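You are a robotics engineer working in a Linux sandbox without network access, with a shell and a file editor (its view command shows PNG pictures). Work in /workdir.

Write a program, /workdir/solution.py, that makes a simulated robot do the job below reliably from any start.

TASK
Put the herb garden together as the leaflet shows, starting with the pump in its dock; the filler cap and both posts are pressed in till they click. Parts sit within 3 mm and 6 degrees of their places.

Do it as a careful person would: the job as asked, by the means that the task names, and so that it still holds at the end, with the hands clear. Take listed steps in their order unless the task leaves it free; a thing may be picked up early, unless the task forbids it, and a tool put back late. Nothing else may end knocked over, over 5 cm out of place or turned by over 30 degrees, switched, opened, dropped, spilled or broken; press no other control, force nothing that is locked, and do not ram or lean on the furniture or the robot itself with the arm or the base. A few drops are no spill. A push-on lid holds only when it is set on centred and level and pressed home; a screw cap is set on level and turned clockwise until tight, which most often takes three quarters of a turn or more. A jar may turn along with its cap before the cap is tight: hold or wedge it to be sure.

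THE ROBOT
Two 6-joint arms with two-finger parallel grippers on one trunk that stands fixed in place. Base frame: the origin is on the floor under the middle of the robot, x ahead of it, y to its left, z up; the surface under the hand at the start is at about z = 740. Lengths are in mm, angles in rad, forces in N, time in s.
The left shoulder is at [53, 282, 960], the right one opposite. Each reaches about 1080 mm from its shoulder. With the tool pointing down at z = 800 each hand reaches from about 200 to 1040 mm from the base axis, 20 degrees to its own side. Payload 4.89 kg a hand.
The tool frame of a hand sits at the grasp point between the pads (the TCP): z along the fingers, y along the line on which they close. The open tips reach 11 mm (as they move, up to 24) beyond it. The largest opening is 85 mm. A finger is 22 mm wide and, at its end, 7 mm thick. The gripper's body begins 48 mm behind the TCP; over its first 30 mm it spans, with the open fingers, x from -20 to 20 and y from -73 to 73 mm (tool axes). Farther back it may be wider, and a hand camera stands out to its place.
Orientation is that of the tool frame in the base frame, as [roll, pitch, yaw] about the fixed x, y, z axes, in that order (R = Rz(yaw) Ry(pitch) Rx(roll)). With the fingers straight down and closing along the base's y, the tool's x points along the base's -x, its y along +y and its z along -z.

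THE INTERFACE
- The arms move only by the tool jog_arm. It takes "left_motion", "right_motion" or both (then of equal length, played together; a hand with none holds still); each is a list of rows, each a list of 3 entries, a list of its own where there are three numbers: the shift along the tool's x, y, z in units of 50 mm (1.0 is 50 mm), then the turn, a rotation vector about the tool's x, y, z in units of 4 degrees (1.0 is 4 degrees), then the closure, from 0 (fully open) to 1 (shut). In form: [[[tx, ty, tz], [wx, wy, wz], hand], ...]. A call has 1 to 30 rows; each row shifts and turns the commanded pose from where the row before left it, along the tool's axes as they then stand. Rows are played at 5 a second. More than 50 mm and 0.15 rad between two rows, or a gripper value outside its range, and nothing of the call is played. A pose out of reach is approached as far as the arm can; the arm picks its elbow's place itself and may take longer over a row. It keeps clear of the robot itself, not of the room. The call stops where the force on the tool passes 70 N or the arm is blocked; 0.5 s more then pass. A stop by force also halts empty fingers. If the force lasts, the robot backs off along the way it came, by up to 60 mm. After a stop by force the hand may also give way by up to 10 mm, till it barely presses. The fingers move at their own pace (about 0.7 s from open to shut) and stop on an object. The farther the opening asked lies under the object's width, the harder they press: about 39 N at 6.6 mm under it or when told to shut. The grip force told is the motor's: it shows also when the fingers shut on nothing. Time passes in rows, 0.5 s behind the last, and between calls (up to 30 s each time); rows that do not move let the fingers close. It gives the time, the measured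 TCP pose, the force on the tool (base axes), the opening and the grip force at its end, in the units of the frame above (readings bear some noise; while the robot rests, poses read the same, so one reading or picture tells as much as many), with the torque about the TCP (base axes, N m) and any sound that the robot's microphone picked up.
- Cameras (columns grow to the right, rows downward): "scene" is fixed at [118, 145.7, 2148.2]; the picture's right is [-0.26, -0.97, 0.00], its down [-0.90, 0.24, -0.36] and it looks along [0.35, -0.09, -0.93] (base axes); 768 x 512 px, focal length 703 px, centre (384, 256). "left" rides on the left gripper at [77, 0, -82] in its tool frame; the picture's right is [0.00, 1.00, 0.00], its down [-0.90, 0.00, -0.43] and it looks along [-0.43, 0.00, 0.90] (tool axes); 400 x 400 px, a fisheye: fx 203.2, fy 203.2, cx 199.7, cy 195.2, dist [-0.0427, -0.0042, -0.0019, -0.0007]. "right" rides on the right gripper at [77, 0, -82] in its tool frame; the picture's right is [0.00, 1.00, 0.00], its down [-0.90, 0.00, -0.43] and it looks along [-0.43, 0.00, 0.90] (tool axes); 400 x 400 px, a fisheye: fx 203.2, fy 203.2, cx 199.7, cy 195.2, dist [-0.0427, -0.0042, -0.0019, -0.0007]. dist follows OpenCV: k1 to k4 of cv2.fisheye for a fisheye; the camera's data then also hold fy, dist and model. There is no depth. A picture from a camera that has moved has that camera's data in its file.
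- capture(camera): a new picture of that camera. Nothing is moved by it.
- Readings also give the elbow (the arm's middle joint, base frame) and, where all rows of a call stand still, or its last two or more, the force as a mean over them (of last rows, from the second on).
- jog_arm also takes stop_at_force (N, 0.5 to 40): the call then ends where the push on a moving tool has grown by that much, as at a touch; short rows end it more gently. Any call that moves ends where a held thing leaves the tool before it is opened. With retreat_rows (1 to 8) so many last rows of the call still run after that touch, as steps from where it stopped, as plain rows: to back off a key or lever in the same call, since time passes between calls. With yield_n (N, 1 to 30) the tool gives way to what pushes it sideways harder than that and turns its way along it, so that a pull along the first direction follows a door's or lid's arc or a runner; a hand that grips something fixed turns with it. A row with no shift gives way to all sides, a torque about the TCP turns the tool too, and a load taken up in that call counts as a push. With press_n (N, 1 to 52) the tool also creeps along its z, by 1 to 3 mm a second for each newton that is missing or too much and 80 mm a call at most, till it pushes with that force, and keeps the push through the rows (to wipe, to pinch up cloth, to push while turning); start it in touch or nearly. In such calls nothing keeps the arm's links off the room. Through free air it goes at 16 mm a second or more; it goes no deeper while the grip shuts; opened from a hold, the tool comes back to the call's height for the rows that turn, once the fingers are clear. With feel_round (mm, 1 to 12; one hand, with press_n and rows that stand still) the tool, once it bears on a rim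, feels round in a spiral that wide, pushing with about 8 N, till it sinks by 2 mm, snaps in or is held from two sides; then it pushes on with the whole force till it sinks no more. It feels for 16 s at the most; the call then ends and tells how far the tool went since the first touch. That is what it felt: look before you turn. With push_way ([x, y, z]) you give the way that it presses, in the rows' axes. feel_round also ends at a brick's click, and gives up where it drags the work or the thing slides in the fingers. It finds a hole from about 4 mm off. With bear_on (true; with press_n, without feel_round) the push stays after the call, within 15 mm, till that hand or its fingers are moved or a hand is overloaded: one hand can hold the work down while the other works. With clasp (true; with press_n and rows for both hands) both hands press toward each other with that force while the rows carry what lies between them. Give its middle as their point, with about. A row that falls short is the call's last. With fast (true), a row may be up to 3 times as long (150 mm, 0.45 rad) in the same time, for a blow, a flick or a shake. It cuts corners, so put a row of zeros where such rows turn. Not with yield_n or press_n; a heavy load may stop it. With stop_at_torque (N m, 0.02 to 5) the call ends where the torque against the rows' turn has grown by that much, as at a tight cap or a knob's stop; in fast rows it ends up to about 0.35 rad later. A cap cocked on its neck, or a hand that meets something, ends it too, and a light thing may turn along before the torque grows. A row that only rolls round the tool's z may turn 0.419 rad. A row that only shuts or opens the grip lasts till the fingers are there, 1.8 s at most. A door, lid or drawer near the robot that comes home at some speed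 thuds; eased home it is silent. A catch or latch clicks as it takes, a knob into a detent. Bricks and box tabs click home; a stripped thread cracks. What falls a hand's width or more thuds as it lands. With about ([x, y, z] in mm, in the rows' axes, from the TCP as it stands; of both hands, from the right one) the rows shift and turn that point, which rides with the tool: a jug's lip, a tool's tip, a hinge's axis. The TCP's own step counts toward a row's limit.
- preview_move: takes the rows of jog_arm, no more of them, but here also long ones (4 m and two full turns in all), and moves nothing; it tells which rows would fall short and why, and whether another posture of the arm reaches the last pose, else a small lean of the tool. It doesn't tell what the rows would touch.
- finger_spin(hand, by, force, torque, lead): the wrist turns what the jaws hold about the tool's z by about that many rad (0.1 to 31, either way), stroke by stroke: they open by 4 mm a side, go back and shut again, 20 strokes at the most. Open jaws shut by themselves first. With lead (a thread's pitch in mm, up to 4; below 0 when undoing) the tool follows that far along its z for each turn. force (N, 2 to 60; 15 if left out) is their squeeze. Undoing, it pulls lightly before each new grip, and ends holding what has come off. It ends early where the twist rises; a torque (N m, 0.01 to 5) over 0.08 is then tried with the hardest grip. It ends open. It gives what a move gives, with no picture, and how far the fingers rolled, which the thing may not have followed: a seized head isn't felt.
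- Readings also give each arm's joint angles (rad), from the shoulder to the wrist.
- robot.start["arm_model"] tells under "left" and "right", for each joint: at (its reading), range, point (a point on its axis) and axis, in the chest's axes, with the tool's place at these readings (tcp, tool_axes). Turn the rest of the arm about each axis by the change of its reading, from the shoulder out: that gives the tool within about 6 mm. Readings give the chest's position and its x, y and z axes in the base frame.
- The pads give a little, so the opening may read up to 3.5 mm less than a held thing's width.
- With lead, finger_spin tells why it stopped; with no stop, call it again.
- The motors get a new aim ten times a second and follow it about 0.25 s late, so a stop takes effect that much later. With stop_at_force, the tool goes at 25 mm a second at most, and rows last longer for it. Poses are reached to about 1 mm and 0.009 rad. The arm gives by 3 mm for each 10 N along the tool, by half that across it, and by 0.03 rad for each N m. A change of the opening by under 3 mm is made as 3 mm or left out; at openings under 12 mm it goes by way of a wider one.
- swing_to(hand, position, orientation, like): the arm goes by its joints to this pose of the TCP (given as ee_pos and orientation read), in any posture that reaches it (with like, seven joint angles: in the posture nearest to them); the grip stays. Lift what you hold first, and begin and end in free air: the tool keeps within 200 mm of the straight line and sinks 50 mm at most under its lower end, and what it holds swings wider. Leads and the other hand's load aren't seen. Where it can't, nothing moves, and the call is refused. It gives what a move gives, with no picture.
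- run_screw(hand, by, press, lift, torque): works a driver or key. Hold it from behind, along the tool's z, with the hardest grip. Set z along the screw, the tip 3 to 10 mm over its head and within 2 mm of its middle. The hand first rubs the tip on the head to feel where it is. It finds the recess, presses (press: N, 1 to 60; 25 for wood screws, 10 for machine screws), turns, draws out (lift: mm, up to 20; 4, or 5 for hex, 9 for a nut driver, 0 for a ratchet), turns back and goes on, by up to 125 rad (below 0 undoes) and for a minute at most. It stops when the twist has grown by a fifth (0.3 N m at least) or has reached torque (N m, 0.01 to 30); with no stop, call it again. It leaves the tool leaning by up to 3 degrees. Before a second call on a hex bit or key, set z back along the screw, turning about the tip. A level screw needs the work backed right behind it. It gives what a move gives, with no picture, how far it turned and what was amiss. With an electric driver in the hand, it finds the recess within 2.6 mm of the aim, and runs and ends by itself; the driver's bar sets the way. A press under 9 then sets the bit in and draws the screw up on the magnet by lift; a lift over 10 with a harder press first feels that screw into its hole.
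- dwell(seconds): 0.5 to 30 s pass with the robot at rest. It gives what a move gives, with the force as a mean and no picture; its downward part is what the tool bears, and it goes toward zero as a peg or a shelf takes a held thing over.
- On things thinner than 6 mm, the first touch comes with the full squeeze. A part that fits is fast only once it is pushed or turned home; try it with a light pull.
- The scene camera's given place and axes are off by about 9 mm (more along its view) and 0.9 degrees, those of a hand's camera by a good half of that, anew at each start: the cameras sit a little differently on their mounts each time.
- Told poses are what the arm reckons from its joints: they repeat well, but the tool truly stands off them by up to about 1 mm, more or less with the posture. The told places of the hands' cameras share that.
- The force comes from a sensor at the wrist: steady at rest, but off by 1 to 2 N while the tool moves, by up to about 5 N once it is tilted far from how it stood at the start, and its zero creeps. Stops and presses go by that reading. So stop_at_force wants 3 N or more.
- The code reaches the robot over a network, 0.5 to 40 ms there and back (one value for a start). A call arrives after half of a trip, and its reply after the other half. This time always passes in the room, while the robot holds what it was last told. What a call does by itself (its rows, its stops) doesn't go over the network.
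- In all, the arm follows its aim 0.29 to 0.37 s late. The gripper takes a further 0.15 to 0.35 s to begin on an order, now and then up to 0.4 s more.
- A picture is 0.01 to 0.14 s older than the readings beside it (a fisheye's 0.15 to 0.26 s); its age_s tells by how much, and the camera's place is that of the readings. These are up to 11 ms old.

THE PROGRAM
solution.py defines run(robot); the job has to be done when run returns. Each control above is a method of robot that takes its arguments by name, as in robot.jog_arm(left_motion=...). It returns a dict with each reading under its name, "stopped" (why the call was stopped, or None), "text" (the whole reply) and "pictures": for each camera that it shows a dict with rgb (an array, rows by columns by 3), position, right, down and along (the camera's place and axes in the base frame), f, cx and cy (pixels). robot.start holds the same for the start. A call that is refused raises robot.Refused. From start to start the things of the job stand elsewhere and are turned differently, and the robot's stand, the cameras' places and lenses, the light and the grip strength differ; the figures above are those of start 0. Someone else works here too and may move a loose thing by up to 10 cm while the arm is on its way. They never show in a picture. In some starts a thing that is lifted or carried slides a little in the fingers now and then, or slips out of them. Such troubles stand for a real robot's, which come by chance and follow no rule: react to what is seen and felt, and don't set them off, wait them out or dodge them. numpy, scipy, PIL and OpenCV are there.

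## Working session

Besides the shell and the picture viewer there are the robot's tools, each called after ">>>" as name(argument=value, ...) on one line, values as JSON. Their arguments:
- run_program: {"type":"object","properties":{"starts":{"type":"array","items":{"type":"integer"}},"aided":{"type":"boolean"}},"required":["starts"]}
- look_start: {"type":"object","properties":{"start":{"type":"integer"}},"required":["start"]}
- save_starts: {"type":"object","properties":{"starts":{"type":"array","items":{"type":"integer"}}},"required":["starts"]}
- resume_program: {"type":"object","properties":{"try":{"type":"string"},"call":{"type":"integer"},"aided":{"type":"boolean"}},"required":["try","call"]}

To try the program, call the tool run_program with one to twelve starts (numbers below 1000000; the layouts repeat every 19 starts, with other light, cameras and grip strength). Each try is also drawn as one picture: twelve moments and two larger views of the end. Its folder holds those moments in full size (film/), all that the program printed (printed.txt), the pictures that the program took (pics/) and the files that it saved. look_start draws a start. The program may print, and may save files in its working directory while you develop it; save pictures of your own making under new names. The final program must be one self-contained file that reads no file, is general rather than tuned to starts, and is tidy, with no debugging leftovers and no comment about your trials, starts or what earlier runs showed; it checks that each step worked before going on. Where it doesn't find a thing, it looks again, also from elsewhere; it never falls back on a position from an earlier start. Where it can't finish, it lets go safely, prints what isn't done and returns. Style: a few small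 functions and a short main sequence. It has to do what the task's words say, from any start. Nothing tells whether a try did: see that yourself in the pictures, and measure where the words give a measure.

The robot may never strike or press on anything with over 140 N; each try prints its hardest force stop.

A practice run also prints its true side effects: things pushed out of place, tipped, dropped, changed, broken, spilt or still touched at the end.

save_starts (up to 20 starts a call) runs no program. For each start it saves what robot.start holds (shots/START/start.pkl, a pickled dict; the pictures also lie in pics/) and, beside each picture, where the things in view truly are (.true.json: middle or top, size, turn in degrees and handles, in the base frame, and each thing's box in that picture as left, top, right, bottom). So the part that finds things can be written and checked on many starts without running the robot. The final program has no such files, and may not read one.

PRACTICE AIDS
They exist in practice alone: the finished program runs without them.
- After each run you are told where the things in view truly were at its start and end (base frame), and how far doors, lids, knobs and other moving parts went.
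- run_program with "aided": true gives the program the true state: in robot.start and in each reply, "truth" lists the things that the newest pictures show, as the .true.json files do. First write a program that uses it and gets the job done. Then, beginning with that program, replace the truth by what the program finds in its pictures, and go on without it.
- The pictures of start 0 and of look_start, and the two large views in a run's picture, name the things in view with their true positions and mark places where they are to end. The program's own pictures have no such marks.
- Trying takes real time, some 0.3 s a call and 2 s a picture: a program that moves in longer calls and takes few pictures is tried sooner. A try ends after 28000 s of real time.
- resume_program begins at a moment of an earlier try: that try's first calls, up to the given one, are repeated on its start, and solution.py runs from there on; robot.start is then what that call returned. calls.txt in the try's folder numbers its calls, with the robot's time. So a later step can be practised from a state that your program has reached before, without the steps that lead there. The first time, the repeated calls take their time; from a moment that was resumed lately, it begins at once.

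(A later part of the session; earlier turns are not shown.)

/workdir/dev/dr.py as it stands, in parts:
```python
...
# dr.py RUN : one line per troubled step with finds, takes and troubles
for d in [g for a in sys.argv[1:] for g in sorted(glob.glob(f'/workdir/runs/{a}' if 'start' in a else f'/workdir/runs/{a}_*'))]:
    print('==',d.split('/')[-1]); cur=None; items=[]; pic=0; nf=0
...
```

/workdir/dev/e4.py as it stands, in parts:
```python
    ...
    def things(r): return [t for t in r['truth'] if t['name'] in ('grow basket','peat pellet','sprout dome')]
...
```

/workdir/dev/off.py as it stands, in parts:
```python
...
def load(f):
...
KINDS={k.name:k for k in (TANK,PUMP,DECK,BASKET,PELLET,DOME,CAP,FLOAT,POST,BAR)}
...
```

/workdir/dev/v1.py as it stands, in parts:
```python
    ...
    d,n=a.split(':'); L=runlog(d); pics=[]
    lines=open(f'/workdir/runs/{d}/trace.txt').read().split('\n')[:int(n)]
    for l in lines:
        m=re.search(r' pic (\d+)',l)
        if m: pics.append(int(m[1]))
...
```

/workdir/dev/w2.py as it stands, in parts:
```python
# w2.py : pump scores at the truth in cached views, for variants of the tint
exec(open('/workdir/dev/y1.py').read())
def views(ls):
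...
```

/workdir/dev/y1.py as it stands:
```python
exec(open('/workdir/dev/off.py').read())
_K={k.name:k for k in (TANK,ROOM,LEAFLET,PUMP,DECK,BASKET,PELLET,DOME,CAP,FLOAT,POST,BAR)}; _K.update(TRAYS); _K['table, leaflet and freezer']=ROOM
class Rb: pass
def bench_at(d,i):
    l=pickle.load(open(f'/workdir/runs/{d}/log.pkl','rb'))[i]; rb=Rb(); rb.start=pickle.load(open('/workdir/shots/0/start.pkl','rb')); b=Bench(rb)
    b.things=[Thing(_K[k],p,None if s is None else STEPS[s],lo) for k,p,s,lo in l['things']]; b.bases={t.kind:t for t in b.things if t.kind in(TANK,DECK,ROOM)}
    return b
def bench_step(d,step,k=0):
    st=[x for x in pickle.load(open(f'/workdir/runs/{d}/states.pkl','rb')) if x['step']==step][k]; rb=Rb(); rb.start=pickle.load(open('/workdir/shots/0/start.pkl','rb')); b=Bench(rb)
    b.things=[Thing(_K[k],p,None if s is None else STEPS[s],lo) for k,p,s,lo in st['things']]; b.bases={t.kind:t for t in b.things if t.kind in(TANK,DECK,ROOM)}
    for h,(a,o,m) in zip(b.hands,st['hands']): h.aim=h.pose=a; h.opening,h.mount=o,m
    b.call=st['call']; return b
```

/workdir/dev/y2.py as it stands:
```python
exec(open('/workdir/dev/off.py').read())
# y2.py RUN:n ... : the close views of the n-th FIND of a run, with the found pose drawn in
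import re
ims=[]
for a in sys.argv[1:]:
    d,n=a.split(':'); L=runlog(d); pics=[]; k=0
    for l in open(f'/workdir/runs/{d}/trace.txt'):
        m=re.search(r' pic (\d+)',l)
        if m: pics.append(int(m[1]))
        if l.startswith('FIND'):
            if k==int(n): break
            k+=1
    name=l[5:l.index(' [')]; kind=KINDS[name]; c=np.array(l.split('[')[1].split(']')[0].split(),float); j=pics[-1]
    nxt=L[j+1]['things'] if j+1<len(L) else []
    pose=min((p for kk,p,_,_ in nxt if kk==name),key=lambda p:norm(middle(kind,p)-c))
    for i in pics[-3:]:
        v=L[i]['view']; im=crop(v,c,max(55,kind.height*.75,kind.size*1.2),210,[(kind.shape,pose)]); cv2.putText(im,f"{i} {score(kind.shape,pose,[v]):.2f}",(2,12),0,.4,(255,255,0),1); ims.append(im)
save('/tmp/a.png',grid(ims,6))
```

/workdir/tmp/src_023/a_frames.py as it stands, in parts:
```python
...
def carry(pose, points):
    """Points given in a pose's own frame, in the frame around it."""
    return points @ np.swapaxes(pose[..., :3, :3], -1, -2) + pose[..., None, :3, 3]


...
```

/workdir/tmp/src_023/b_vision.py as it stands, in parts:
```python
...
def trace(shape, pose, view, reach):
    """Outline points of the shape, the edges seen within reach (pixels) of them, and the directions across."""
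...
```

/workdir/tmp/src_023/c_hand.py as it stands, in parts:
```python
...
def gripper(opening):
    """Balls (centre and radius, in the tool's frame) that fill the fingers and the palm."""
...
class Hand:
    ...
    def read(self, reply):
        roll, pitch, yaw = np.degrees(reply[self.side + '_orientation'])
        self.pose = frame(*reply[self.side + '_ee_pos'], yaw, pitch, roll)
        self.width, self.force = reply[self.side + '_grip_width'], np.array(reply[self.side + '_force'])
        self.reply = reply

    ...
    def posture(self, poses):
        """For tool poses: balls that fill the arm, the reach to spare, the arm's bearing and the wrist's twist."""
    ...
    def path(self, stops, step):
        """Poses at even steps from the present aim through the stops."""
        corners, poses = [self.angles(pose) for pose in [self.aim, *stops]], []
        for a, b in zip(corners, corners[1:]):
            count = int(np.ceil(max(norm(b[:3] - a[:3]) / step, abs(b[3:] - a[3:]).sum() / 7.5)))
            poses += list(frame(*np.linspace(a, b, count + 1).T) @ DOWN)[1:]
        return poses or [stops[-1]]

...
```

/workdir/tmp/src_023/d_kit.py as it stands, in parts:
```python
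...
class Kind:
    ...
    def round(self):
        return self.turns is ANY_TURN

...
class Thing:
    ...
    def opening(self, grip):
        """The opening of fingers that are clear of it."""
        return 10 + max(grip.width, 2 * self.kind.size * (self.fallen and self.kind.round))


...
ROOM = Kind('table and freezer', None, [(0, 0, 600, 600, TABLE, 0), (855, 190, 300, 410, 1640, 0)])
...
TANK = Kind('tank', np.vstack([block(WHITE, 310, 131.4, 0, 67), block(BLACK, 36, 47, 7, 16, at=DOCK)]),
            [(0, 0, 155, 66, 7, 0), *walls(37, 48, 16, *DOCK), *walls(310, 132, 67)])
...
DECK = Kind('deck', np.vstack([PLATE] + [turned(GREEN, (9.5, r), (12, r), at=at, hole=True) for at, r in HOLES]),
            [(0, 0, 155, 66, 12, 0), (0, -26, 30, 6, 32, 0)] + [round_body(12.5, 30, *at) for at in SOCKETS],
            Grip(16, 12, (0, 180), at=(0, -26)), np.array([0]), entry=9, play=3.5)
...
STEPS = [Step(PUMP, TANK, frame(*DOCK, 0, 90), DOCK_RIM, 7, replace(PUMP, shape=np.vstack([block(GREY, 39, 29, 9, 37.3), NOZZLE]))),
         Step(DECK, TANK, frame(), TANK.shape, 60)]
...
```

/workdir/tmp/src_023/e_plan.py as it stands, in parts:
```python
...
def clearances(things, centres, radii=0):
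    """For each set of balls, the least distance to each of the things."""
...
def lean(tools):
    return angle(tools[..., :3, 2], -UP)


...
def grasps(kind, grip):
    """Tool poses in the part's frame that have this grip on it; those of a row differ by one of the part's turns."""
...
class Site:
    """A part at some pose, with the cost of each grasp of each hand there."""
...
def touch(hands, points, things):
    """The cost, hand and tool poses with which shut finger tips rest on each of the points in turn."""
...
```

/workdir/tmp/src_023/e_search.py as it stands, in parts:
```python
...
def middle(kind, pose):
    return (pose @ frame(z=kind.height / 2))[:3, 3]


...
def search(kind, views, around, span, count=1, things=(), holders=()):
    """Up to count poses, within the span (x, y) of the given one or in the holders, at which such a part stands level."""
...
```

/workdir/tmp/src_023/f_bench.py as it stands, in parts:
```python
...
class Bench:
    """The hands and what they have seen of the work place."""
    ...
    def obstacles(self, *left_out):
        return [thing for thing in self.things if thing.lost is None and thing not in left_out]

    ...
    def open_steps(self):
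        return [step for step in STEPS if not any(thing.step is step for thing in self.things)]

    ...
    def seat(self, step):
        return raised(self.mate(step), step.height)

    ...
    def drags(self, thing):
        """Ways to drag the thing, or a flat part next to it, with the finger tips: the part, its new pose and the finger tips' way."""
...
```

```bash
cd /workdir; export OMP_NUM_THREADS=1; cat dev/off.py; timeout 250 python -W ignore dev/y2.py 023_start405:2 023_start405:12 023_start407:16 023_start407:9 023_start414:13 023_start409:8; python dev/dr.py 023 | cut -c1-700
```

```text
import glob,pickle,time,sys,os
WB=True
sys.path.insert(0,'/workdir/dev')
for f in sorted(glob.glob('/workdir/src/[a-f]_*.py')): exec(compile(open(f).read(),f,'exec'))
from view import save,grid,up
np.set_printoptions(precision=2,suppress=True,linewidth=200)
class H: gains=np.ones(3)
def load(f):
    L=pickle.load(open(f,'rb')); hands={}
    for l in L:
        h=hands.setdefault(l['side'],H())
        if not hasattr(h,'mount'): h.mount=h.first=l['mount']
        h.pose,h.width=l['pose'],l['width']; l['view']=View(h,l['pic'])
    T={}
    for l in L:
        for t in l['truth'] or []: T[(t['name'],tuple(t['centre']))]=t
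    return L,hands,list(T.values())
V=lambda L,*n,side=None:[l['view'] for l in L if l['name'] in n and side in (None,l['side'])]
def draw(view,items,k=2,mask=False):
    im=view.lens['rgb'].copy()
    if mask: im[np.isnan(view.tints[0])]+=np.array([60,0,0],np.uint8)
    im=up(im,k).copy()
    for shape,pose in items:
        _,P,_,_=view.outline(shape,pose[None])
        for u in view.pixels(carry(inv(view.camera())@pose,P)): cv2.circle(im,tuple(np.round(((u+.5)*k-.5)*16).astype(int).tolist()),10,(255,0,255),-1,shift=4)
    return im[::-1,::-1]
def crop(view,c,half=40,n=200,items=(),tint=None):
    cam=view.camera(); d=unit(np.array(c)-cam[:3,3]); r=unit(np.cross(d,UP)+1e-6); dn=np.cross(d,r)
    a=(np.arange(n)-n/2+.5)*2*half/n
    P=np.array(c)+a[None,:,None]*r+a[:,None,None]*dn
    m=view.pixels(carry(inv(cam),P)).astype(np.float32)
    src=view.lens['rgb'] if tint is None else np.repeat(np.clip(np.nan_to_num(view.tints[tint[0]]*tint[1]+tint[2]),0,255).astype(np.uint8)[...,None],3,2)
    im=cv2.remap(src,m[...,0],m[...,1],cv2.INTER_CUBIC)
    D=norm(np.array(c)-cam[:3,3])
    for shape,pose in items:
        Q=carry(pose,view.outline(shape,pose[None])[1])-cam[:3,3]; Q=Q*(D/(Q@d))[:,None]
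        for u in np.c_[Q@r,Q@dn]*n/2/half+n/2-.5: cv2.circle(im,tuple(np.round(u*16).astype(int).tolist()),8,(255,0,255),-1,shift=4)
    return im
def loadcal(f):
    cal=pickle.load(open('/workdir/dev/cal.pkl','rb')); L,hands,T=load(f)
    for s,h in hands.items(): h.mount=cal[f,s]
    for l in L: h=hands[l['side']]; h.pose,h.width=l['pose'],l['width']; l['view']=View(h,l['pic'])
    return L,hands,T
def dims(build,x0,cases,reaches=(3,2,1.5,1.5),posefree=(0,1,3)):
    """fit shape dimensions over cases [(pose,views)]; build(x) must keep the point count"""
    x=np.array(x0,float); poses=[c[0] for c in cases]
    for reach in reaches:
        sh=build(x); J=[]
        for i in range(len(x)):
            y=x.copy(); y[i]+=1e-3; J.append((build(y)[:,:3]-sh[:,:3])/1e-3)
        J=np.stack(J,-1); rows=[]; rhs=[]; n=len(x); m=len(posefree)
        for ci,(_,vs) in enumerate(cases):
            for v in vs:
                P,F,A=trace(sh,poses[ci],v,reach)
                if not len(P): continue
                k=np.argmin(norm(P[:,None]-sh[None,:,:3],axis=2),1)
                r=lambda Q,p=poses[ci]:((v.pixels(carry(inv(v.camera())@p,Q))-F)*A).sum(1)
                r0=r(P); M=np.zeros((len(P),n+m*len(cases)+1)); M[:,-1]=1
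                for i in range(n): M[:,i]=(r(P+J[k,:,i]*.01)-r0)/.01
                for j,a in enumerate(posefree): M[:,n+ci*m+j]=(r(P,poses[ci]@frame(*np.eye(6)[a]*.01))-r0)/.01
                rows.append(M); rhs.append(r0)
        M=np.vstack(rows); r0=np.concatenate(rhs); d=np.zeros(M.shape[1])
        for it in range(10):
            w=1/(1+((r0+M@d)/.35)**2); d=-np.linalg.solve(M.T@(M*w[:,None])+np.diag([.05]*(len(d)-1)+[1e9]),M.T@(w*r0))
        x+=d[:n]
        for ci in range(len(cases)):
            s=np.zeros(6); s[list(posefree)]=d[n+ci*m:n+ci*m+m]; poses[ci]=poses[ci]@frame(*s)
    print('dims',x.round(2),'median',np.median(abs(r0+M@d)).round(2),len(r0)); return x,poses
def fixcount(build,x0):
    """freeze sample counts by linearising"""
    x0=np.array(x0,float); s0=build(x0); J=[(build(x0+np.eye(len(x0))[i]*1e-5)-s0)/1e-5 for i in range(len(x0))]
    return lambda x:s0+sum(j*d for j,d in zip(J,x-x0))
def runlog(d):
    L=pickle.load(open(f'/workdir/runs/{d}/log.pkl','rb')); final={l['side']:l['mount'] for l in L}; hands={s:H() for s in final}
    class Lazy(dict):
        def __missing__(l,k):
            h=hands[l['side']]; h.mount=final[l['side']]; h.pose,h.width=l['pose'],l['width']; return View(h,l['pic'])
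    L=[Lazy(l) for l in L]
    src=L
    if not L[0]['name'].endswith('explore'):
        f=[g for g in sorted(glob.glob('/workdir/runs/*_start'+d.split('start')[1])) if os.path.exists(g+'/log.pkl')]
        for g in f[::-1]:
            src=[Lazy(l) for l in pickle.load(open(g+'/log.pkl','rb'))[:25]]
            if src and src[0]['name'].endswith('explore'): break
        for s in 'left','right': hands.setdefault(s,H()); final.setdefault(s,[l for l in src if l['side']==s][-1]['mount'])
    k=[l for l in src if 'survey' in l['name'] and l['side']=='right']
    if k and WB:
        tank=[p for n,p,*_ in k[0]['things'] if n=='tank'][0]
        for side in hands:
            hands[side].gains=balance([l['view'] for l in src[:25] if l['side']==side and l['step'] is None and (l['name'].endswith('explore') if side=='left' else 'calibrate' in l['name'])],carry(tank,TANK_FLOOR))
    return L
KINDS={k.name:k for k in (TANK,PUMP,DECK,BASKET,PELLET,DOME,CAP,FLOAT,POST,BAR)}
NM={'pump':'water pump','light bar':'light bar','filler cap':'filler cap','float stick':'float stick','pellet':'peat pellet','basket':'grow basket','dome':'sprout dome','deck':'grow deck'}
def truth_of(l,name,p):
    c=[t for t in l['truth'] or [] if t['name']==NM.get(name)]
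    if not c: return None
    t=min(c,key=lambda t:norm(np.array(t['centre'])[:2]-p[:2,3])); return t if norm(np.array(t['centre'])[:2]-p[:2,3])<15 else None
def confirms(runs,name,mode):
    for d in runs:
        L=runlog(d)
        for i,l in enumerate(L):
            if 'confirm' not in l: continue
            n,part,p0,p=l['confirm']; m='mate' if not part else 'loose' if ('take' in l['name']) else 'seated'
            if n==name and m==mode: yield d,i,l,p0,p
def bias(d,names,mode):
    E=[np.array(t['centre'][:2])-p[:2,3] for n in names for _,i,l,p0,p in confirms([d],n,mode) for t in [truth_of(l,n,p)] if t]
    return np.median(E,0)
== 023_start401
2 basket: r30w38 
   DROP hh F0(bask 774,-14,757 76° m0.81 e1/77°) l40w38 OK
4 basket: r20w38 !basket slipped out of the fingers; hh F1(bask 920,-286,761 81° m0.61 e1/77°) r60w38 OK
5 basket: r20w38 
   DROP hhhhhhhh F2(bask 947,-260,767 94° m0.52 e2/91°) r90w38 hh F3(bask 751,-130,760 81° m0.77 e2/77°) r40w38 OK
8 pellet: !pellet slipped out of the fingers; hh F4(pell 914,-336,771 0° m1.04 e1/0°) r20w27 
   DROP hh F5(pell 918,-94,812 0° m1.01 e6/0°) !fingers did not get the pellet; hh F6(pell 918,-92,807 0° m1.05 e1/0°) OK
10 dome: r30w45 
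   DROP hh F7(dome 842,-26,841 59° m0.87 e12/180°) !fingers did not get the dome; hh F8(dome 843,-50,841 63° m0.75 e12/180°) !fingers did not get the dome; hhhh F9(dome 836,-82,830 180° m0.92 e0/180°) r120w45 hh F10(dome 749,-132,762 89° m0.95 e1/90°) r40w45 OK
13 dome: r20w45 
   DROP hhhhhhhhh F11(dome 931,-204,838 97° m0.58 e1/27°) r40w45 !dome does not go into its seat; hhhh F12(dome 928,-60,872 71° m0.60 e48/0°) !fingers did not get the dome; hh
== 023_start405
2 basket: r30w38 
   DROP hh F0(bask 755,-236,767 69° m0.69 e1/66°) r40w38 OK
5 basket: r20w38 
   DROP hh F1(bask 918,-97,802 0° m1.01 e1/0°) OK
8 pellet: r20w27 
   DROP hh F2(pell 981,70,752 82° m0.66 e1/84°) FREE False !no hand could bring the pellet to its seat; hh F3(pell 980,69,754 61° m0.68 e3/84°) r20w27 OK
9 pellet: FREE False !no hand could bring the pellet to its seat; hhhhhh F4(pell 982,76,761 153° m0.55 e11/84°) FREE False !no hand could bring the pellet to its seat; hh F5(pell 982,69,753 64° m0.73 e2/84°) FREE False !no hand could bring the pellet to its seat; hh F6(pell 981,70,749 71° m0.79 e3/84°) FREE False !no hand could bring the pellet to its seat; hh F7(pell 980,69,753 51° m0.65 e2/84°) FREE False !no hand could bring the pellet to its seat; hh F8(pell 919,-84,804 12° m0.61 e43/0°) !fingers did not get the pellet; !SKIP;
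10 dome: r40w45 
   DROP hh F9(dome 868,44,830 180° m0.82 e0/180°) l120w45 hh F10(dome 745,57,762 90° m0.91 e1/90°) l60w45 OK
14 filler: l30w18 
   DROP hh F11(fill 849,42,825 0° m0.75 e1/0°) l30w18 OK
15 float: l10w14 
   DROP hh F12(floa 932,156,751 86° m0.82 e2/85°) FREE False !no hand could bring the float stick to its seat; hh F13(floa 932,156,750 85° m0.82 e2/85°) FREE False !no hand could bring the float stick to its seat; hh F14(floa 932,156,750 85° m0.85 e2/85°) FREE False !no hand could bring the float stick to its seat; hh F15(floa 932,156,751 86° m0.82 e2/85°) FREE False !no hand could bring the float stick to its seat; hh F16(floa 932,156,750 86° m0.81 e2/85°) FREE False !no hand could bring the float stick to its seat; !SKIP;
16 post: l50w16 
   DROP hh F17(post 968,264,755 88° m0.75) l60w16 OK
17 post: l20w16 
   DROP hh F18(post 858,204,758 86° m0.88) l60w16 OK
18 light: l20w40 l60w40 
   DROP hh F19(ligh 746,-13,747 0° m1.05 e1/0°) l60w40 OK !OPEN [] !real 3096.760518312454 cpu 641.169083241
== 023_start407
2 basket: r20w38 
   DROP hhhhhhhhhhh F0(bask 864,27,837 35° m0.54 e15/106°) !fingers did not get the basket; hhhhhh F1(bask 867,-42,791 10° m0.51 e70/107°) FREE False !no hand could bring the basket to its seat; hhhhhh F2(bask 872,15,811 0° m0.49 e18/107°) r30w38 OK
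3 basket: !seat of the basket does not show; !fingers met something beside the basket; hhhhhh F3(bask 860,25,836 47° m0.53 e13/106°) FREE False !no hand could bring the basket to its seat; hh F4(bask 850,-253,768 0° m1.00 e1/0°) FREE False !no hand could bring the basket to its seat; hh F5(bask 930,-252,768 0° m0.97 e1/0°) !fingers did not get the basket; hhhhhh F6(bask 869,20,836 47° m0.53 e14/106°) !fingers did not get the basket; !SKIP;
4 basket: r10w38 !basket slipped out of the fingers; hh F7(bask 850,-280,768 0° m0.95 e1/0°) r10w38 OK
5 basket: r10w38 
   DROP hhhhhhhh F8(bask 899,-273,764 61° m0.45 e3/77°) !fingers did not get the basket; hh F9(bask 894,-273,765 70° m0.66 e3/77°) FREE True !no hand could bring the basket to its seat; hh F10(bask 894,-274,762 76° m0.69 e1/77°) FREE True !no hand could bring the basket to its seat; hh F11(bask 894,-273,762 76° m0.72 e1/77°) FREE True !no hand could bring the basket to its seat; hh F12(bask 894,-274,762 76° m0.78 e1/77°) FREE True !no hand could bring the basket to its seat; !SKIP;
8 pellet: r10w27 
   DROP hh F13(pell 866,-44,809 9° m1.00 e4/0°) r20w27 OK
10 dome: r30w45 
   DROP hh F14(dome 802,-110,831 0° m0.81 e1/0°) r30w45 OK
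14 filler: l20w18 
   DROP hh F15(fill 810,-60,825 0° m0.86 e1/0°) l30w18 OK
15 float: l0w14 
   DROP hh F16(floa 851,164,751 85° m0.82 e2/85°) FREE False !no hand could bring the float stick to its seat; hh F17(floa 852,164,751 85° m0.78 e2/85°) FREE False !no hand could bring the float stick to its seat; hh F18(floa 851,164,751 85° m0.79 e2/85°) FREE False !no hand could bring the float stick to its seat; hh F19(floa 851,164,751 86° m0.76 e2/85°) FREE False !no hand could bring the float stick to its seat; hh F20(floa 851,164,752 84° m0.80 e2/85°) FREE False !no hand could bring the float stick to its seat; !SKIP;
16 post: l40w16 
   DROP hhhh F21(post 942,306,756 93° m0.91) l50w16 OK
17 post: l10w16 
   DROP hh F22(post 892,220,826 0° m0.66) l10w16 OK
18 light: l30w40 
   DROP hhhhhhh F23(ligh 621,24,747 180° m0.83 e1/180°) FREE False !no hand could bring the light bar to its seat; hh F24(ligh 621,24,747 180° m0.80 e1/180°) FREE False !no hand could bring the light bar to its seat; !OPEN [18] !real 4232.279695987701 cpu 1283.41827853
== 023_start409
0 pump: l0w40 !pump slipped out of the fingers; hh F0(pump 715,414,765 79° m0.75 e3/78°) l90w38 hh F1(pump 695,-81,754 90° m0.97 e1/90°) r40w40 hh F2(pump 694,-82,766 0° m1.01 e1/0°) r0w40 OK
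2 basket: r20w38 
   DROP hh F3(bask 866,72,801 0° m1.01 e0/0°) OK
5 basket: r10w38 
   DROP hhhhhhhh F4(bask 865,-101,793 15° m0.54 e59/0°) FREE False !no hand could bring the basket to its seat; hhhhhh F5(bask 875,-102,839 113° m0.44 e72/0°) !fingers did not get the basket; hhhhhh F6(bask 872,-95,847 109° m0.52 e71/0°) !fingers did not get the basket; hhhhhh F7(bask 873,-96,848 109° m0.49 e72/0°) !fingers did not get the basket; hhhhhh !basket was not found; !SKIP;
8 pellet: r30w27 
   DROP hh F8(pell 819,-449,769 180° m0.96 e2/180°) FREE False !no hand could bring the pellet to its seat; hh F9(pell 819,-448,769 180° m0.97 e2/180°) !pellet is not where it was; hh F10(pell 949,-336,765 86° m0.93 e0/85°) !fingers met something beside the pellet; hh F11(pell 950,-339,764 86° m0.97 e1/85°) !fingers met something beside the pellet; hh F12(pell 950,-338,765 85° m0.95 e1/85°) !fingers met something beside the pellet; !SKIP;
10 dome: r20w45 
   DROP hhhhhhhhhh F13(dome 877,61,849 108° m0.43 e13/19°) l60w45 !dome does not go into its seat; hhhh F14(dome 876,69,830 0° m0.88 e7/19°) l10w45 !dome does not go home; hh F15(dome 872,67,829 29° m0.81 e8/19°) l10w45 !dome does not go into its seat; hh F16(dome 875,65,836 18° m0.89 e1/19°) l30w45 OK
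11 dome: r20w45 !dome does not go home; hhhhhh F17(dome 864,11,830 0° m0.94 e9/20°) r20w45 OK
14 filler: l20w18 
   DROP hh F18(fill 815,290,756 0° m0.76) l20w18 OK
15 float: l10w14 
   DROP hh F19(floa 811,88,808 0° m0.83 e1/0°) OK
16 post: l40w16 
   DROP hh F20(post 765,272,754 90° m0.80) !post slipped out of the fingers; hh F21(post 762,274,753 90° m0.82) l50w16 OK
17 post: l10w16 
   DROP hh F22(post 933,433,825 5° m0.66) l20w16 !post does not go into its seat; hh F23(post 938,438,824 0° m0.69) l10w16 OK
18 light: l30w40 
   DROP hh F24(ligh 826,258,756 0° m1.00 e2/3°) l40w40 OK !OPEN [] !real 4299.688220500946 cpu 1103.59192933
== 023_start412
0 pump: l20w40 !pump slipped out of the fingers; hhhhhhhh !pump was not found; hhhhhhh !pump was not found; hhhhhhhh !pump was not found; hhhhhh !left arm fell short; hhhhhhhh !pump was not found; !SKIP;
2 basket: r0w38 
   DROP hh F0(bask 632,-200,763 0° m1.01 e1/0°) r0w38 OK
5 basket: r0w38 
   DROP hhhh F1(bask 786,-130,833 73° m0.60 e2/73°) r60w38 OK
8 pellet: r0w27 
   DROP hhh F2(pell 808,-380,772 0° m1.05 e1/0°) r0w27 OK
10 dome: r0w45 
   DROP hh F3(dome 769,20,833 0° m0.82 e1/0°) OK
13 dome: r20w45 
   DROP hh F4(dome 829,-465,763 0° m0.93 e2/0°) r10w45 OK
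14 filler: l10w18 
   DROP hh F5(fill 651,267,755 0° m0.74 e1/0°) l10w18 OK
15 float: l0w14 
   DROP hh F6(floa 711,346,799 0° m0.70 e2/0°) l0w14 
   DROP hh F7(floa 710,196,782 0° m0.96 e2/0°) l0w14 OK
16 post: l30w16 
   DROP hh F8(post 764,342,769 90° m0.74) l50w16 OK
17 post: l0w16 
   DROP hh F9(post 704,102,750 87° m0.73) l50w16 OK
18 light: l20w40 
   DROP hh F10(ligh 719,246,752 0° m1.01 e1/0°) l20w40 OK !OPEN [] !real 3771.3737823963165 cpu 1037.5802326
== 023_start414
1 deck: l0w12 !deck does not go into its seat; hh F0(deck 749,269,760 0° m0.95 e1/0°) l10w12 OK
2 basket: r10w38 
   DROP hh F1(bask 714,-176,762 63° m0.71 e2/67°) r40w38 OK
5 basket: r0w38 
   DROP hhhh F2(bask 869,-218,766 97° m0.64 e1/94°) r90w38 hh F3(bask 650,-83,757 76° m0.68 e1/77°) r40w38 OK
8 pellet: r30w27 
   DROP hh F4(pell 815,-43,808 0° m1.06 e1/0°) OK
10 dome: r10w45 
   DROP hh F5(dome 821,21,836 0° m0.95 e2/18°) r20w45 OK
11 dome: !seat of the dome does not show; r10w45 !dome slipped out of the fingers; hh F6(dome 825,15,835 0° m0.91 e4/14°) l0w45 OK
12 dome: r20w45 !dome slipped out of the fingers; hh F7(dome 832,-294,761 180° m1.03 e1/180°) r140w45 hh F8(dome 644,-84,762 89° m0.98 e1/90°) r60w45 OK
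13 dome: r20w45 
   DROP hh F9(dome 856,-313,762 0° m1.00 e1/0°) r0w45 OK
14 filler: l10w18 
   DROP hh F10(fill 710,268,755 0° m0.71 e1/0°) l10w18 OK
15 float: l0w14 
   DROP hh F11(floa 722,494,754 102° m0.85 e2/101°) l40w14 
   DROP hh F12(floa 761,311,754 81° m0.87 e2/85°) l60w14 OK
16 post: l30w16 
   DROP hh F13(post 918,34,750 90° m0.98) !fingers met something beside the post; hh F14(post 918,34,748 89° m0.96) !fingers met something beside the post; hh F15(post 918,34,748 89° m0.98) r50w16 !post does not go into its seat; hh F16(post 919,35,748 89° m0.97) !left hand has no free way; !fingers met something beside the post; !SKIP;
17 post: l0w16 
   DROP hh F17(post 814,120,894 0° m0.85) OK !OPEN [] !real 2909.770454645157 cpu 566.309250343
== 023_start416
2 basket: r10w38 
   DROP hhhhhhhh !basket was not found; hh F0(bask 814,-100,793 16° m0.61 e157/0°) FREE False !no hand could bring the basket to its seat; hhhhhh F1(bask 820,-98,791 13° m0.47 e156/0°) r10w38 OK
5 basket: FREE False !no hand could bring the basket to its seat; hhhhhh !basket was not found; hhhhhh !basket was not found; hhhhhh F2(bask 818,-102,795 26° m0.50 e60/0°) FREE False !no hand could bring the basket to its seat; hhhhhh F3(bask 821,-98,792 21° m0.43 e57/0°) FREE False !no hand could bring the basket to its seat; hhhhhh !basket was not found; !SKIP;
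8 pellet: r10w27 
   DROP hh F4(pell 796,-162,840 0° m1.05 e0/0°) r10w27 OK
10 dome: r10w45 
   DROP hhhhhhhhhh F5(dome 773,-45,844 83° m0.47 e8/31°) l60w45 !dome does not go into its seat; hh F6(dome 774,-42,838 65° m0.63 e7/30°) r60w45 !dome does not go into its seat; hh F7(dome 770,-37,837 53° m0.71 e7/33°) r40w45 !dome does not go into its seat; hhhh F8(dome 770,-35,832 63° m0.72 e10/32°) r50w45 !dome does not go into its seat; hh F9(dome 766,-39,834 62° m0.77 e8/30°) r40w45 !dome does not go into its seat; !SKIP;
14 filler: l10w18 
   DROP hh F10(fill 598,298,762 180° m0.69 e8/148°) !fingers did not get the filler cap; hhhhhh !filler cap was not found; hhhhhhh !filler cap was not found; hhhh !filler cap was not found; hhhhhhh !filler cap was not found; !SKIP;
15 float: l0w14 
   DROP hh F11(floa 768,319,783 0° m0.78 e1/0°) l0w14 
   DROP hh F12(floa 764,229,753 84° m0.82 e3/85°) l30w14 OK
16 post: !post is not where it was; hhhhhh F13(post 830,433,825 7° m0.52) l30w16 
   DROP hh F14(post 898,124,751 95° m0.93) FREE True !no hand could bring the post to its seat; hh F15(post 903,96,752 92° m0.88) !post is not where it was; hhhhhh F16(post 897,434,826 0° m0.55) l30w16 OK
17 post: l110w16 hh F17(post 649,52,747 90° m0.93) l50w16 
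   DROP hh F18(post 892,-29,747 90° m0.92) FREE False !no hand could bring the post to its seat; !OPEN [17, 18] !real 4865.817331790924 cpu 1430.19062486
== 023_start417
0 pump: l10w40 !pump slipped out of the fingers; hh F0(pump 568,71,766 0° m0.96 e1/0°) l10w40 OK
1 deck: l0w12 !deck slipped out of the fingers; hh F1(deck 774,216,808 22° m0.93 e1/22°) l0w12 OK
2 basket: r20w38 
   DROP hh F2(bask 816,121,801 0° m1.00 e0/0°) OK
5 basket: r0w38 
   DROP hh F3(bask 816,-47,801 0° m0.98 e0/0°) OK
6 pellet: r20w27 !pellet slipped out of the fingers; hh F4(pell 604,-188,760 99° m0.98 e2/98°) r40w27 hh F5(pell 644,106,767 0° m1.04 e1/0°) l0w27 OK
8 pellet: r10w27 
   DROP hhhhhh F6(pell 816,-47,808 0° m0.75 e24/35°) r10w27 OK
10 dome: r20w45 
   DROP hh F7(dome 640,-383,763 0° m0.88 e2/0°) r20w45 OK
11 dome: !dome slipped out of the fingers; hh F8(dome 755,-328,763 0° m0.87 e2/0°) r10w45 OK
13 dome: r20w45 
   DROP hh F9(dome 854,-176,764 0° m0.98 e3/0°) r0w45 OK
14 filler: l10w18 
   DROP hh F10(fill 614,-17,752 0° m0.72 e1/0°) r0w18 OK
15 float: l0w14 
   DROP hh F11(floa 761,510,783 0° m0.84 e1/0°) l0w14 
   DROP hh F12(floa 760,509,783 0° m0.83 e1/0°) l0w14 !float stick slipped out of the fingers; hh F13(floa 716,502,755 81° m0.85 e1/85°) l50w14 OK
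16 post: l20w16 
   DROP hh F14(post 827,301,757 94° m0.91) l50w16 OK
17 post: l0w16 
   DROP hh F15(post 811,288,758 94° m0.92) l40w16 OK
18 light: !light bar is not where it was; hh F16(ligh 750,456,752 0° m0.98 e0/0°) l40w40 
   DROP hh F17(ligh 749,456,751 0° m0.97 e1/0°) l20w40 OK !OPEN [] !real 3016.183440208435 cpu 657.518125578
```

View /tmp/a.png

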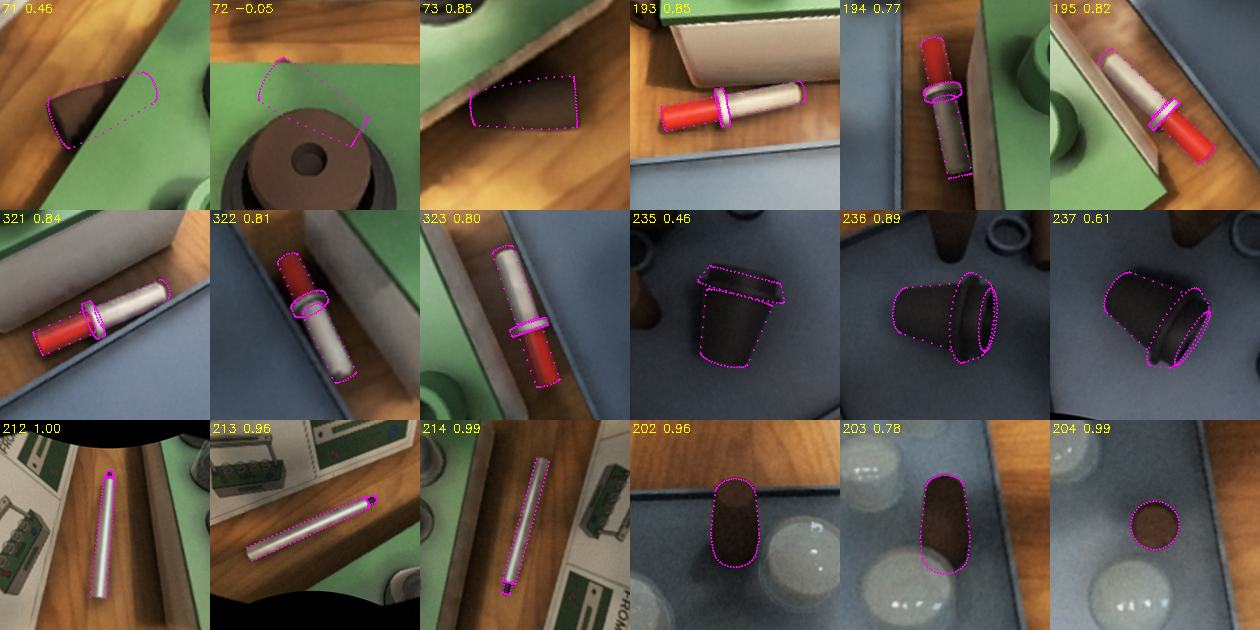

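```bash
cd /workdir; export OMP_NUM_THREADS=1; cat > dev/mkstuck.py <<'E'
exec(open('/workdir/dev/y1.py').read())
import re
# collects the state after each FIND of the given runs
out={}
for d in [g.split('/')[-1] for a in sys.argv[1:] for g in sorted(glob.glob(f'/workdir/runs/{a}_*'))]:
    if not os.path.exists(f'/workdir/runs/{d}/log.pkl'): continue
    L=pickle.load(open(f'/workdir/runs/{d}/log.pkl','rb')); j=0; k=0
    for l in open(f'/workdir/runs/{d}/trace.txt'):
        m=re.search(r' pic (\d+)',l)
        if m: j=int(m[1])
        if l.startswith('FIND'):
            name=l[5:l.index(' [')]; c=np.array(l.split('[')[1].split(']')[0].split(),float)
            if j+1<len(L):
                th=L[j+1]['things']; cand=[(norm(middle(KINDS[name],p)-c),i) for i,(kk,p,_,_) in enumerate(th) if kk==name]
                if cand and min(cand)[0]<1: out[f'{d[:3]}_{d.split("start")[1]}:{k}']=dict(things=th,i=min(cand)[1],step=L[j]['step'],line=l.strip())
            k+=1
    del L
pickle.dump(out,open('/workdir/dev/stuck.pkl','wb')); print(len(out))
E
python -W ignore dev/mkstuck.py 016 018 019 020 021 023
cat > dev/s1.py <<'E'
exec(open('/workdir/dev/y1.py').read())
S=pickle.load(open('/workdir/dev/stuck.pkl','rb')); START=pickle.load(open('/workdir/shots/0/start.pkl','rb'))
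def case(key):
    s=S[key]; rb=Rb(); rb.start=START; b=Bench(rb)
    b.things=[Thing(_K[k],p,None if st is None else STEPS[st],lo) for k,p,st,lo in s['things']]; b.bases={t.kind:t for t in b.things if t.kind in(TANK,DECK,ROOM)}
    for h in b.hands: h.aim=h.pose=h.rest
    t=b.things[s['i']]; t.lost=None
    steps=[x for x in b.open_steps() if x.kind is t.kind]
    return b,t,(steps[0] if steps else None)
def why(hand,tool,opening,things):
    arm,spare,_,tw=hand.posture(tool[None]); balls=np.vstack([gripper(opening),(83,0,-95,30)])
    c=np.concatenate([carry(tool[None],balls[:,:3]),arm],1); r=clearances(things,c,np.r_[balls[:,3],45,45,[58]*8])[0]
    return f"lean {lean(tool):.0f} spare {spare[0]:.0f} twist {tw[0]:.0f} "+' '.join(f'{things[i].kind.name[:6]}:{r[i]:.1f}' for i in np.argsort(r)[:3])
E
cat > /tmp/q.py <<'E'
exec(open('/workdir/dev/s1.py').read())
for key in sys.argv[1:]:
    b,t,step=case(key); k=t.kind; o=b.obstacles(t); print('==',key,S[key]['line'],'rel tank',carry(inv(b.bases[TANK].pose),middle(k,t.pose)[None])[0],'axis',(inv(b.bases[TANK].pose)@t.pose)[:3,2])
    s=Site(b.hands,t,[k.grip,*k.righting],o); e=Site(b.hands,Thing(k,b.seat(step)),[k.grip,*k.righting],o)
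    for (h,g),c in s.costs.items():
        tools=(t.pose@grasps(k,g)).reshape(-1,4,4); ok=lean(tools)<70
        if g is k.grip and t.fallen: continue
        if h.side=='left' and t.pose[1,3]<-250 or h.side=='right' and t.pose[1,3]>250: continue
        cc=np.where(ok,c.ravel(),1e9); tool=tools[cc.argmin()]
        print('  ',h.side,g.tips,g.width,f'{cc.min():.0f}',why(h,tool,t.opening(g),o+[t]))
    for part,pose,pts in b.drags(t):
        cost,h,tools=touch(b.hands,pts,b.obstacles(part,t)); print('   drag',(pts[1]-pts[0]).round(),f'{cost:.0f}',h.side,why(h,tools[0],0,o),'|',why(h,tools[1],0,o),'after',round(Site(b.hands,Thing(k,pose),[k.grip,*k.righting],o).least))
E
timeout 500 python -W ignore /tmp/q.py 023_405:2 023_405:12 023_407:16 023_407:10 023_414:13 023_409:8 023_409:10 023_416:14
```

```text
417
== 023_405:2 FIND pellet [980.8  70.  752. ] tilt 82 m0.66 true-est [ 1.2 -0.   0. ] tilt 84 rel tank [-80.69  87.4   11.98] axis [-0.85  0.51  0.13]
   left 24 27 4220 lean 58 spare 5 twist 37 table :-10.3 tank:-8.7 post:-6.5
   right 24 27 5773 lean 32 spare -7 twist -140 pellet:-20.4 basket:-20.3 deck:-16.0
   left -5 54 5359 lean 19 spare 16 twist -18 pellet:-19.1 deck:-12.9 basket:-12.5
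   right -5 54 8655 lean 48 spare -30 twist 129 deck:-28.4 pellet:-26.2 basket:-20.5
   drag [15. 26.  0.] 3241 left lean 30 spare 29 twist -152 deck:-8.3 tank:-5.9 pellet:-0.9 | lean 30 spare 26 twist -154 deck:-0.4 pellet:0.7 tank:3.6 after 1000
   drag [30. 52.  0.] 2057 left lean 30 spare 29 twist -152 deck:-8.3 tank:-5.9 pellet:-0.9 | lean 30 spare 22 twist -155 deck:9.3 pellet:14.6 tank:17.0 after 1000
   drag [50. 87.  0.] 2057 left lean 30 spare 29 twist -152 deck:-8.3 tank:-5.9 pellet:-0.9 | lean 30 spare 14 twist -157 deck:22.8 table :26.7 tank:28.0 after 1000
== 023_405:12 FIND float stick [932.4 156.4 750.8] tilt 86 m0.82 true-est [1.6 0.6 0.2] tilt 85 rel tank [-167.1    41.74   10.82] axis [-0.15  0.99  0.07]
   left 55 14 1928 lean 27 spare 16 twist 9 tank:-7.2 tray:-5.9 deck:-1.8
   right 55 14 4893 lean 45 spare 6 twist -9 deck:-14.5 tank:-9.8 tray:-0.7
   left 62 14 1873 lean 37 spare 22 twist 5 tray:-6.8 table :-1.3 tank:-0.8
   right 62 14 4893 lean 45 spare 6 twist -9 deck:-14.5 tank:-9.8 tray:-0.7
   left 18 13 1908 lean 48 spare 23 twist -9 tray:-7.1 table :-7.0 tank:-5.0
   right 18 13 4892 lean 45 spare 6 twist -9 deck:-14.5 tank:-9.8 tray:-0.7
   left 0 13 2009 lean 37 spare 81 twist 6 tank:-8.1 table :-5.9 tray:-4.1
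   right 0 13 4892 lean 45 spare 6 twist -9 deck:-14.5 tank:-9.8 tray:-0.7
   drag [29.  7.  0.] 46 left lean 60 spare 136 twist 133 tank:1.4 deck:15.3 tray:16.9 | lean 60 spare 108 twist 133 tank:6.8 tray:14.7 deck:18.7 after 1000
   drag [59. 13.  0.] 43 left lean 60 spare 136 twist 133 tank:1.4 deck:15.3 tray:16.9 | lean 60 spare 80 twist 132 tray:13.2 post:15.9 table :21.6 after 1000
   drag [98. 22.  0.] 47 left lean 60 spare 160 twist 151 tank:1.3 deck:13.1 light :13.8 | lean 60 spare 67 twist 150 light :10.9 tray:12.4 table :21.6 after 1000
== 023_407:16 FIND float stick [851.4 164.1 751.1] tilt 85 m0.82 true-est [ 1.6 -0.1 -0.1] tilt 85 rel tank [-176.05    6.69   11.12] axis [0.09 0.99 0.09]
   left 55 14 1589 lean 51 spare 251 twist 14 tray:-3.9 deck:-3.6 tank:-2.5
   right 55 14 2199 lean 57 spare 20 twist 159 deck:-9.8 tank:-9.4 tray:-0.5
   left 62 14 1589 lean 51 spare 251 twist 14 tray:-3.9 deck:-3.6 tank:-2.5
   right 62 14 2199 lean 57 spare 20 twist 159 deck:-9.8 tank:-9.4 tray:-0.5
   left 18 13 1588 lean 51 spare 251 twist 14 tray:-3.9 deck:-3.6 tank:-2.5
   right 18 13 2198 lean 57 spare 20 twist 159 deck:-9.8 tank:-9.4 tray:-0.5
   left 0 13 1588 lean 51 spare 251 twist 14 tray:-3.9 deck:-3.6 tank:-2.5
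   right 0 13 2198 lean 57 spare 20 twist 159 deck:-9.8 tank:-9.4 tray:-0.5
   drag [30. -3.  0.] 24 left lean 60 spare 188 twist 105 tank:10.7 tray:12.9 deck:21.4 | lean 60 spare 157 twist 106 tank:7.9 post:9.8 tray:13.2 after 1000
   drag [60. -5.  0.] 28 left lean 60 spare 219 twist 131 tank:10.3 tray:12.8 deck:19.8 | lean 60 spare 158 twist 133 tank:4.8 tray:13.6 deck:16.0 after 1000
   drag [100.  -9.   0.] 21 left lean 45 spare 211 twist -54 tank:6.5 tray:14.3 deck:15.4 | lean 45 spare 109 twist -53 tank:15.0 deck:15.4 tray:17.8 after 1000
== 023_407:10 FIND basket [ 894.4 -273.7  761.7] tilt 76 m0.69 true-est [0.6 0.7 0.3] tilt 77 rel tank [261.27  48.74  21.75] axis [ 0.71 -0.66  0.24]
   right 39 38 1619 lean 26 spare 190 twist -128 pellet:-4.8 basket:8.9 table :14.8
   right -8 47.5 1740 lean 44 spare 125 twist 137 pellet:-5.5 tray:-0.1 deck:3.8
   drag [20. 22.  0.] 5 right lean 15 spare 124 twist 46 pellet:13.1 pellet:22.6 tray:38.8 | lean 15 spare 100 twist 44 pellet:25.0 tray:38.8 pellet:40.8 after 32
   drag [41. 44.  0.] 5 right lean 15 spare 124 twist 46 pellet:13.1 pellet:22.6 tray:38.8 | lean 15 spare 76 twist 43 tray:37.1 pellet:41.1 deck:41.4 after 20
== 023_414:13 FIND post [917.9  33.8 749.5] tilt 90 m0.98 - rel tank [-48.11 123.44   9.46] axis [ 1.   -0.07  0.01]
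   left 20 16 46 lean 50 spare 31 twist 91 tank:4.9 post:5.0 deck:5.6
   right 20 16 69 lean 40 spare 9 twist -112 tank:3.5 deck:4.3 post:5.0
   left 45 16 46 lean 50 spare 31 twist 91 tank:4.9 post:5.0 deck:5.6
   right 45 16 64 lean 40 spare 20 twist 70 tank:1.7 deck:2.5 post:5.0
   left 70 16 46 lean 50 spare 31 twist 91 tank:4.9 post:5.0 deck:5.6
   right 70 16 60 lean 50 spare 15 twist -109 table :2.9 post:5.0 tank:7.4
   left 95 16 46 lean 50 spare 31 twist 91 tank:4.9 post:5.0 deck:5.6
   right 95 16 54 lean 60 spare 35 twist -108 table :2.9 tank:3.7 post:4.9
   left 120 16 46 lean 50 spare 31 twist 91 tank:4.9 post:5.0 deck:5.6
   right 120 16 55 lean 50 spare 32 twist -104 table :3.2 tank:3.7 deck:4.5
   drag [ -2. -30.   0.] 24 left lean 15 spare 37 twist 150 deck:15.4 table :17.1 tank:17.4 | lean 15 spare 27 twist 152 deck:13.4 dome:14.4 tank:15.7 after 54
   drag [ 2. 30.  0.] 19 left lean 15 spare 37 twist 150 deck:15.4 table :17.1 tank:17.4 | lean 15 spare 47 twist 148 table :17.1 deck:17.4 dome:18.0 after 42
   drag [ -4. -60.   0.] 28 left lean 15 spare 37 twist 150 deck:15.4 table :17.1 tank:17.4 | lean 15 spare 16 twist 154 deck:11.6 tank:14.0 table :17.1 after 55
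   drag [ 4. 60.  0.] 18 left lean 15 spare 30 twist -46 deck:11.3 tank:14.5 table :17.1 | lean 15 spare 47 twist -49 deck:15.9 table :17.1 tank:17.8 after 37
   drag [  -7. -100.    0.] 43 right lean 15 spare 8 twist -154 deck:15.4 table :17.1 tank:17.3 | lean 15 spare 56 twist -148 deck:9.1 tank:12.0 dome:14.9 after 57
   drag [  7. 100.   0.] 17 left lean 15 spare 30 twist -46 deck:11.3 tank:14.5 table :17.1 | lean 15 spare 56 twist -52 table :17.1 deck:18.6 tank:20.2 after 33
== 023_409:8 FIND pellet [ 819.  -448.7  769.3] tilt 180 m0.96 true-est [0.  0.7 1.7] tilt 180 rel tank [436.33 -23.64  29.33] axis [-0. -0. -1.]
   right 24 27 1135 lean 30 spare 275 twist -17 dome:0.1 pellet:4.0 table :8.6
   right -5 54 1000000000 lean 90 spare -194 twist -90 table :-105.9 dome:-32.8 tray:-24.6
   drag [-0.  0.  0.] 7 right lean 30 spare 247 twist -35 dome:16.4 table :23.9 dome:42.5 | lean 30 spare 247 twist -35 dome:16.4 table :23.9 dome:42.5 after 1000
   drag [ 0. -0.  0.] 7 right lean 30 spare 247 twist -35 dome:16.4 table :23.9 dome:42.5 | lean 30 spare 247 twist -35 dome:16.4 table :23.9 dome:42.5 after 1000
   drag [-0.  0.  0.] 7 right lean 30 spare 247 twist -35 dome:16.4 table :23.9 dome:42.5 | lean 30 spare 247 twist -35 dome:16.4 table :23.9 dome:42.5 after 1000
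   drag [ 0. -0.  0.] 7 right lean 30 spare 247 twist -35 dome:16.4 table :23.9 dome:42.5 | lean 30 spare 247 twist -35 dome:16.4 table :23.9 dome:42.5 after 1000
   drag [-0.  0.  0.] 7 right lean 30 spare 247 twist -35 dome:16.4 table :23.9 dome:42.5 | lean 30 spare 247 twist -35 dome:16.4 table :23.9 dome:42.5 after 1000
   drag [ 0. -0.  0.] 7 right lean 30 spare 247 twist -35 dome:16.4 table :23.9 dome:42.5 | lean 30 spare 247 twist -35 dome:16.4 table :23.9 dome:42.5 after 1000
== 023_409:10 FIND pellet [ 949.  -335.9  764.6] tilt 86 m0.93 true-est [-0.  -0.1  0.4] tilt 85 rel tank [322.39 106.15  24.61] axis [0.98 0.18 0.08]
   right 24 27 28 lean 26 spare 77 twist -82 tray:4.2 pellet:4.4 table :11.0
   right -5 54 17 lean 11 spare 79 twist 13 pellet:4.0 tray:13.9 table :17.9
   drag [  5. -30.   0.] 4 right lean 15 spare 88 twist 3 tray:25.7 table :37.7 dome:58.2 | lean 15 spare 85 twist 5 table :19.7 tray:26.2 dome:31.0 after 22
   drag [-5. 30.  0.] 4 right lean 15 spare 88 twist 3 tray:25.7 table :37.7 dome:58.2 | lean 15 spare 89 twist 1 tray:30.7 table :37.7 dome:77.0 after 17
   drag [-11.  59.   0.] 4 right lean 15 spare 88 twist 3 tray:25.7 table :37.7 dome:58.2 | lean 15 spare 90 twist -1 tray:33.7 table :37.7 deck:69.2 after 16
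   drag [-18.  98.   0.] 4 right lean 15 spare 88 twist 3 tray:25.7 table :37.7 dome:58.2 | lean 15 spare 89 twist -3 tray:33.7 deck:35.6 table :37.7 after 19
== 023_416:14 FIND post [897.9 124.1 751.4] tilt 95 m0.93 - rel tank [-136.02  103.58   11.42] axis [ 0.97  0.24 -0.08]
   left 20 16 1123 lean 5 spare 52 twist -67 tray:0.3 deck:3.4 post:5.0
   right 20 16 3210 lean 25 spare 8 twist 78 deck:-7.7 tank:-6.6 tray:1.8
   left 45 16 1238 lean 40 spare 40 twist -69 deck:-0.6 table :0.9 tank:3.0
   right 45 16 3874 lean 46 spare -2 twist 86 tank:-8.5 deck:-6.8 post:5.0
   left 70 16 1238 lean 40 spare 40 twist -69 deck:-0.6 table :0.9 tank:3.0
   right 70 16 3354 lean 46 spare 3 twist 88 tank:-6.9 deck:-4.7 table :4.7
   left 95 16 1238 lean 40 spare 40 twist -69 deck:-0.6 table :0.9 tank:3.0
   right 95 16 3168 lean 46 spare 7 twist -89 tank:-9.4 deck:-2.6 table :2.6
   left 120 16 1238 lean 40 spare 40 twist -69 deck:-0.6 table :0.9 tank:3.0
   right 120 16 1561 lean 46 spare 10 twist -87 tank:-3.5 table :0.5 deck:0.6
   drag [  7. -29.   0.] 11 left lean 15 spare 83 twist -153 deck:15.5 tank:16.7 table :24.1 | lean 15 spare 65 twist -151 deck:20.1 tank:23.6 table :24.1 after 1000
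   drag [ 15. -58.   0.] 12 left lean 15 spare 83 twist -153 deck:15.5 tank:16.7 table :24.1 | lean 15 spare 46 twist -150 table :24.1 deck:26.0 dome:28.6 after 51
   drag [ 25. -97.   0.] 18 left lean 15 spare 83 twist -153 deck:15.5 tank:16.7 table :24.1 | lean 15 spare 20 twist -148 table :24.1 dome:28.5 leafle:34.2 after 41
```

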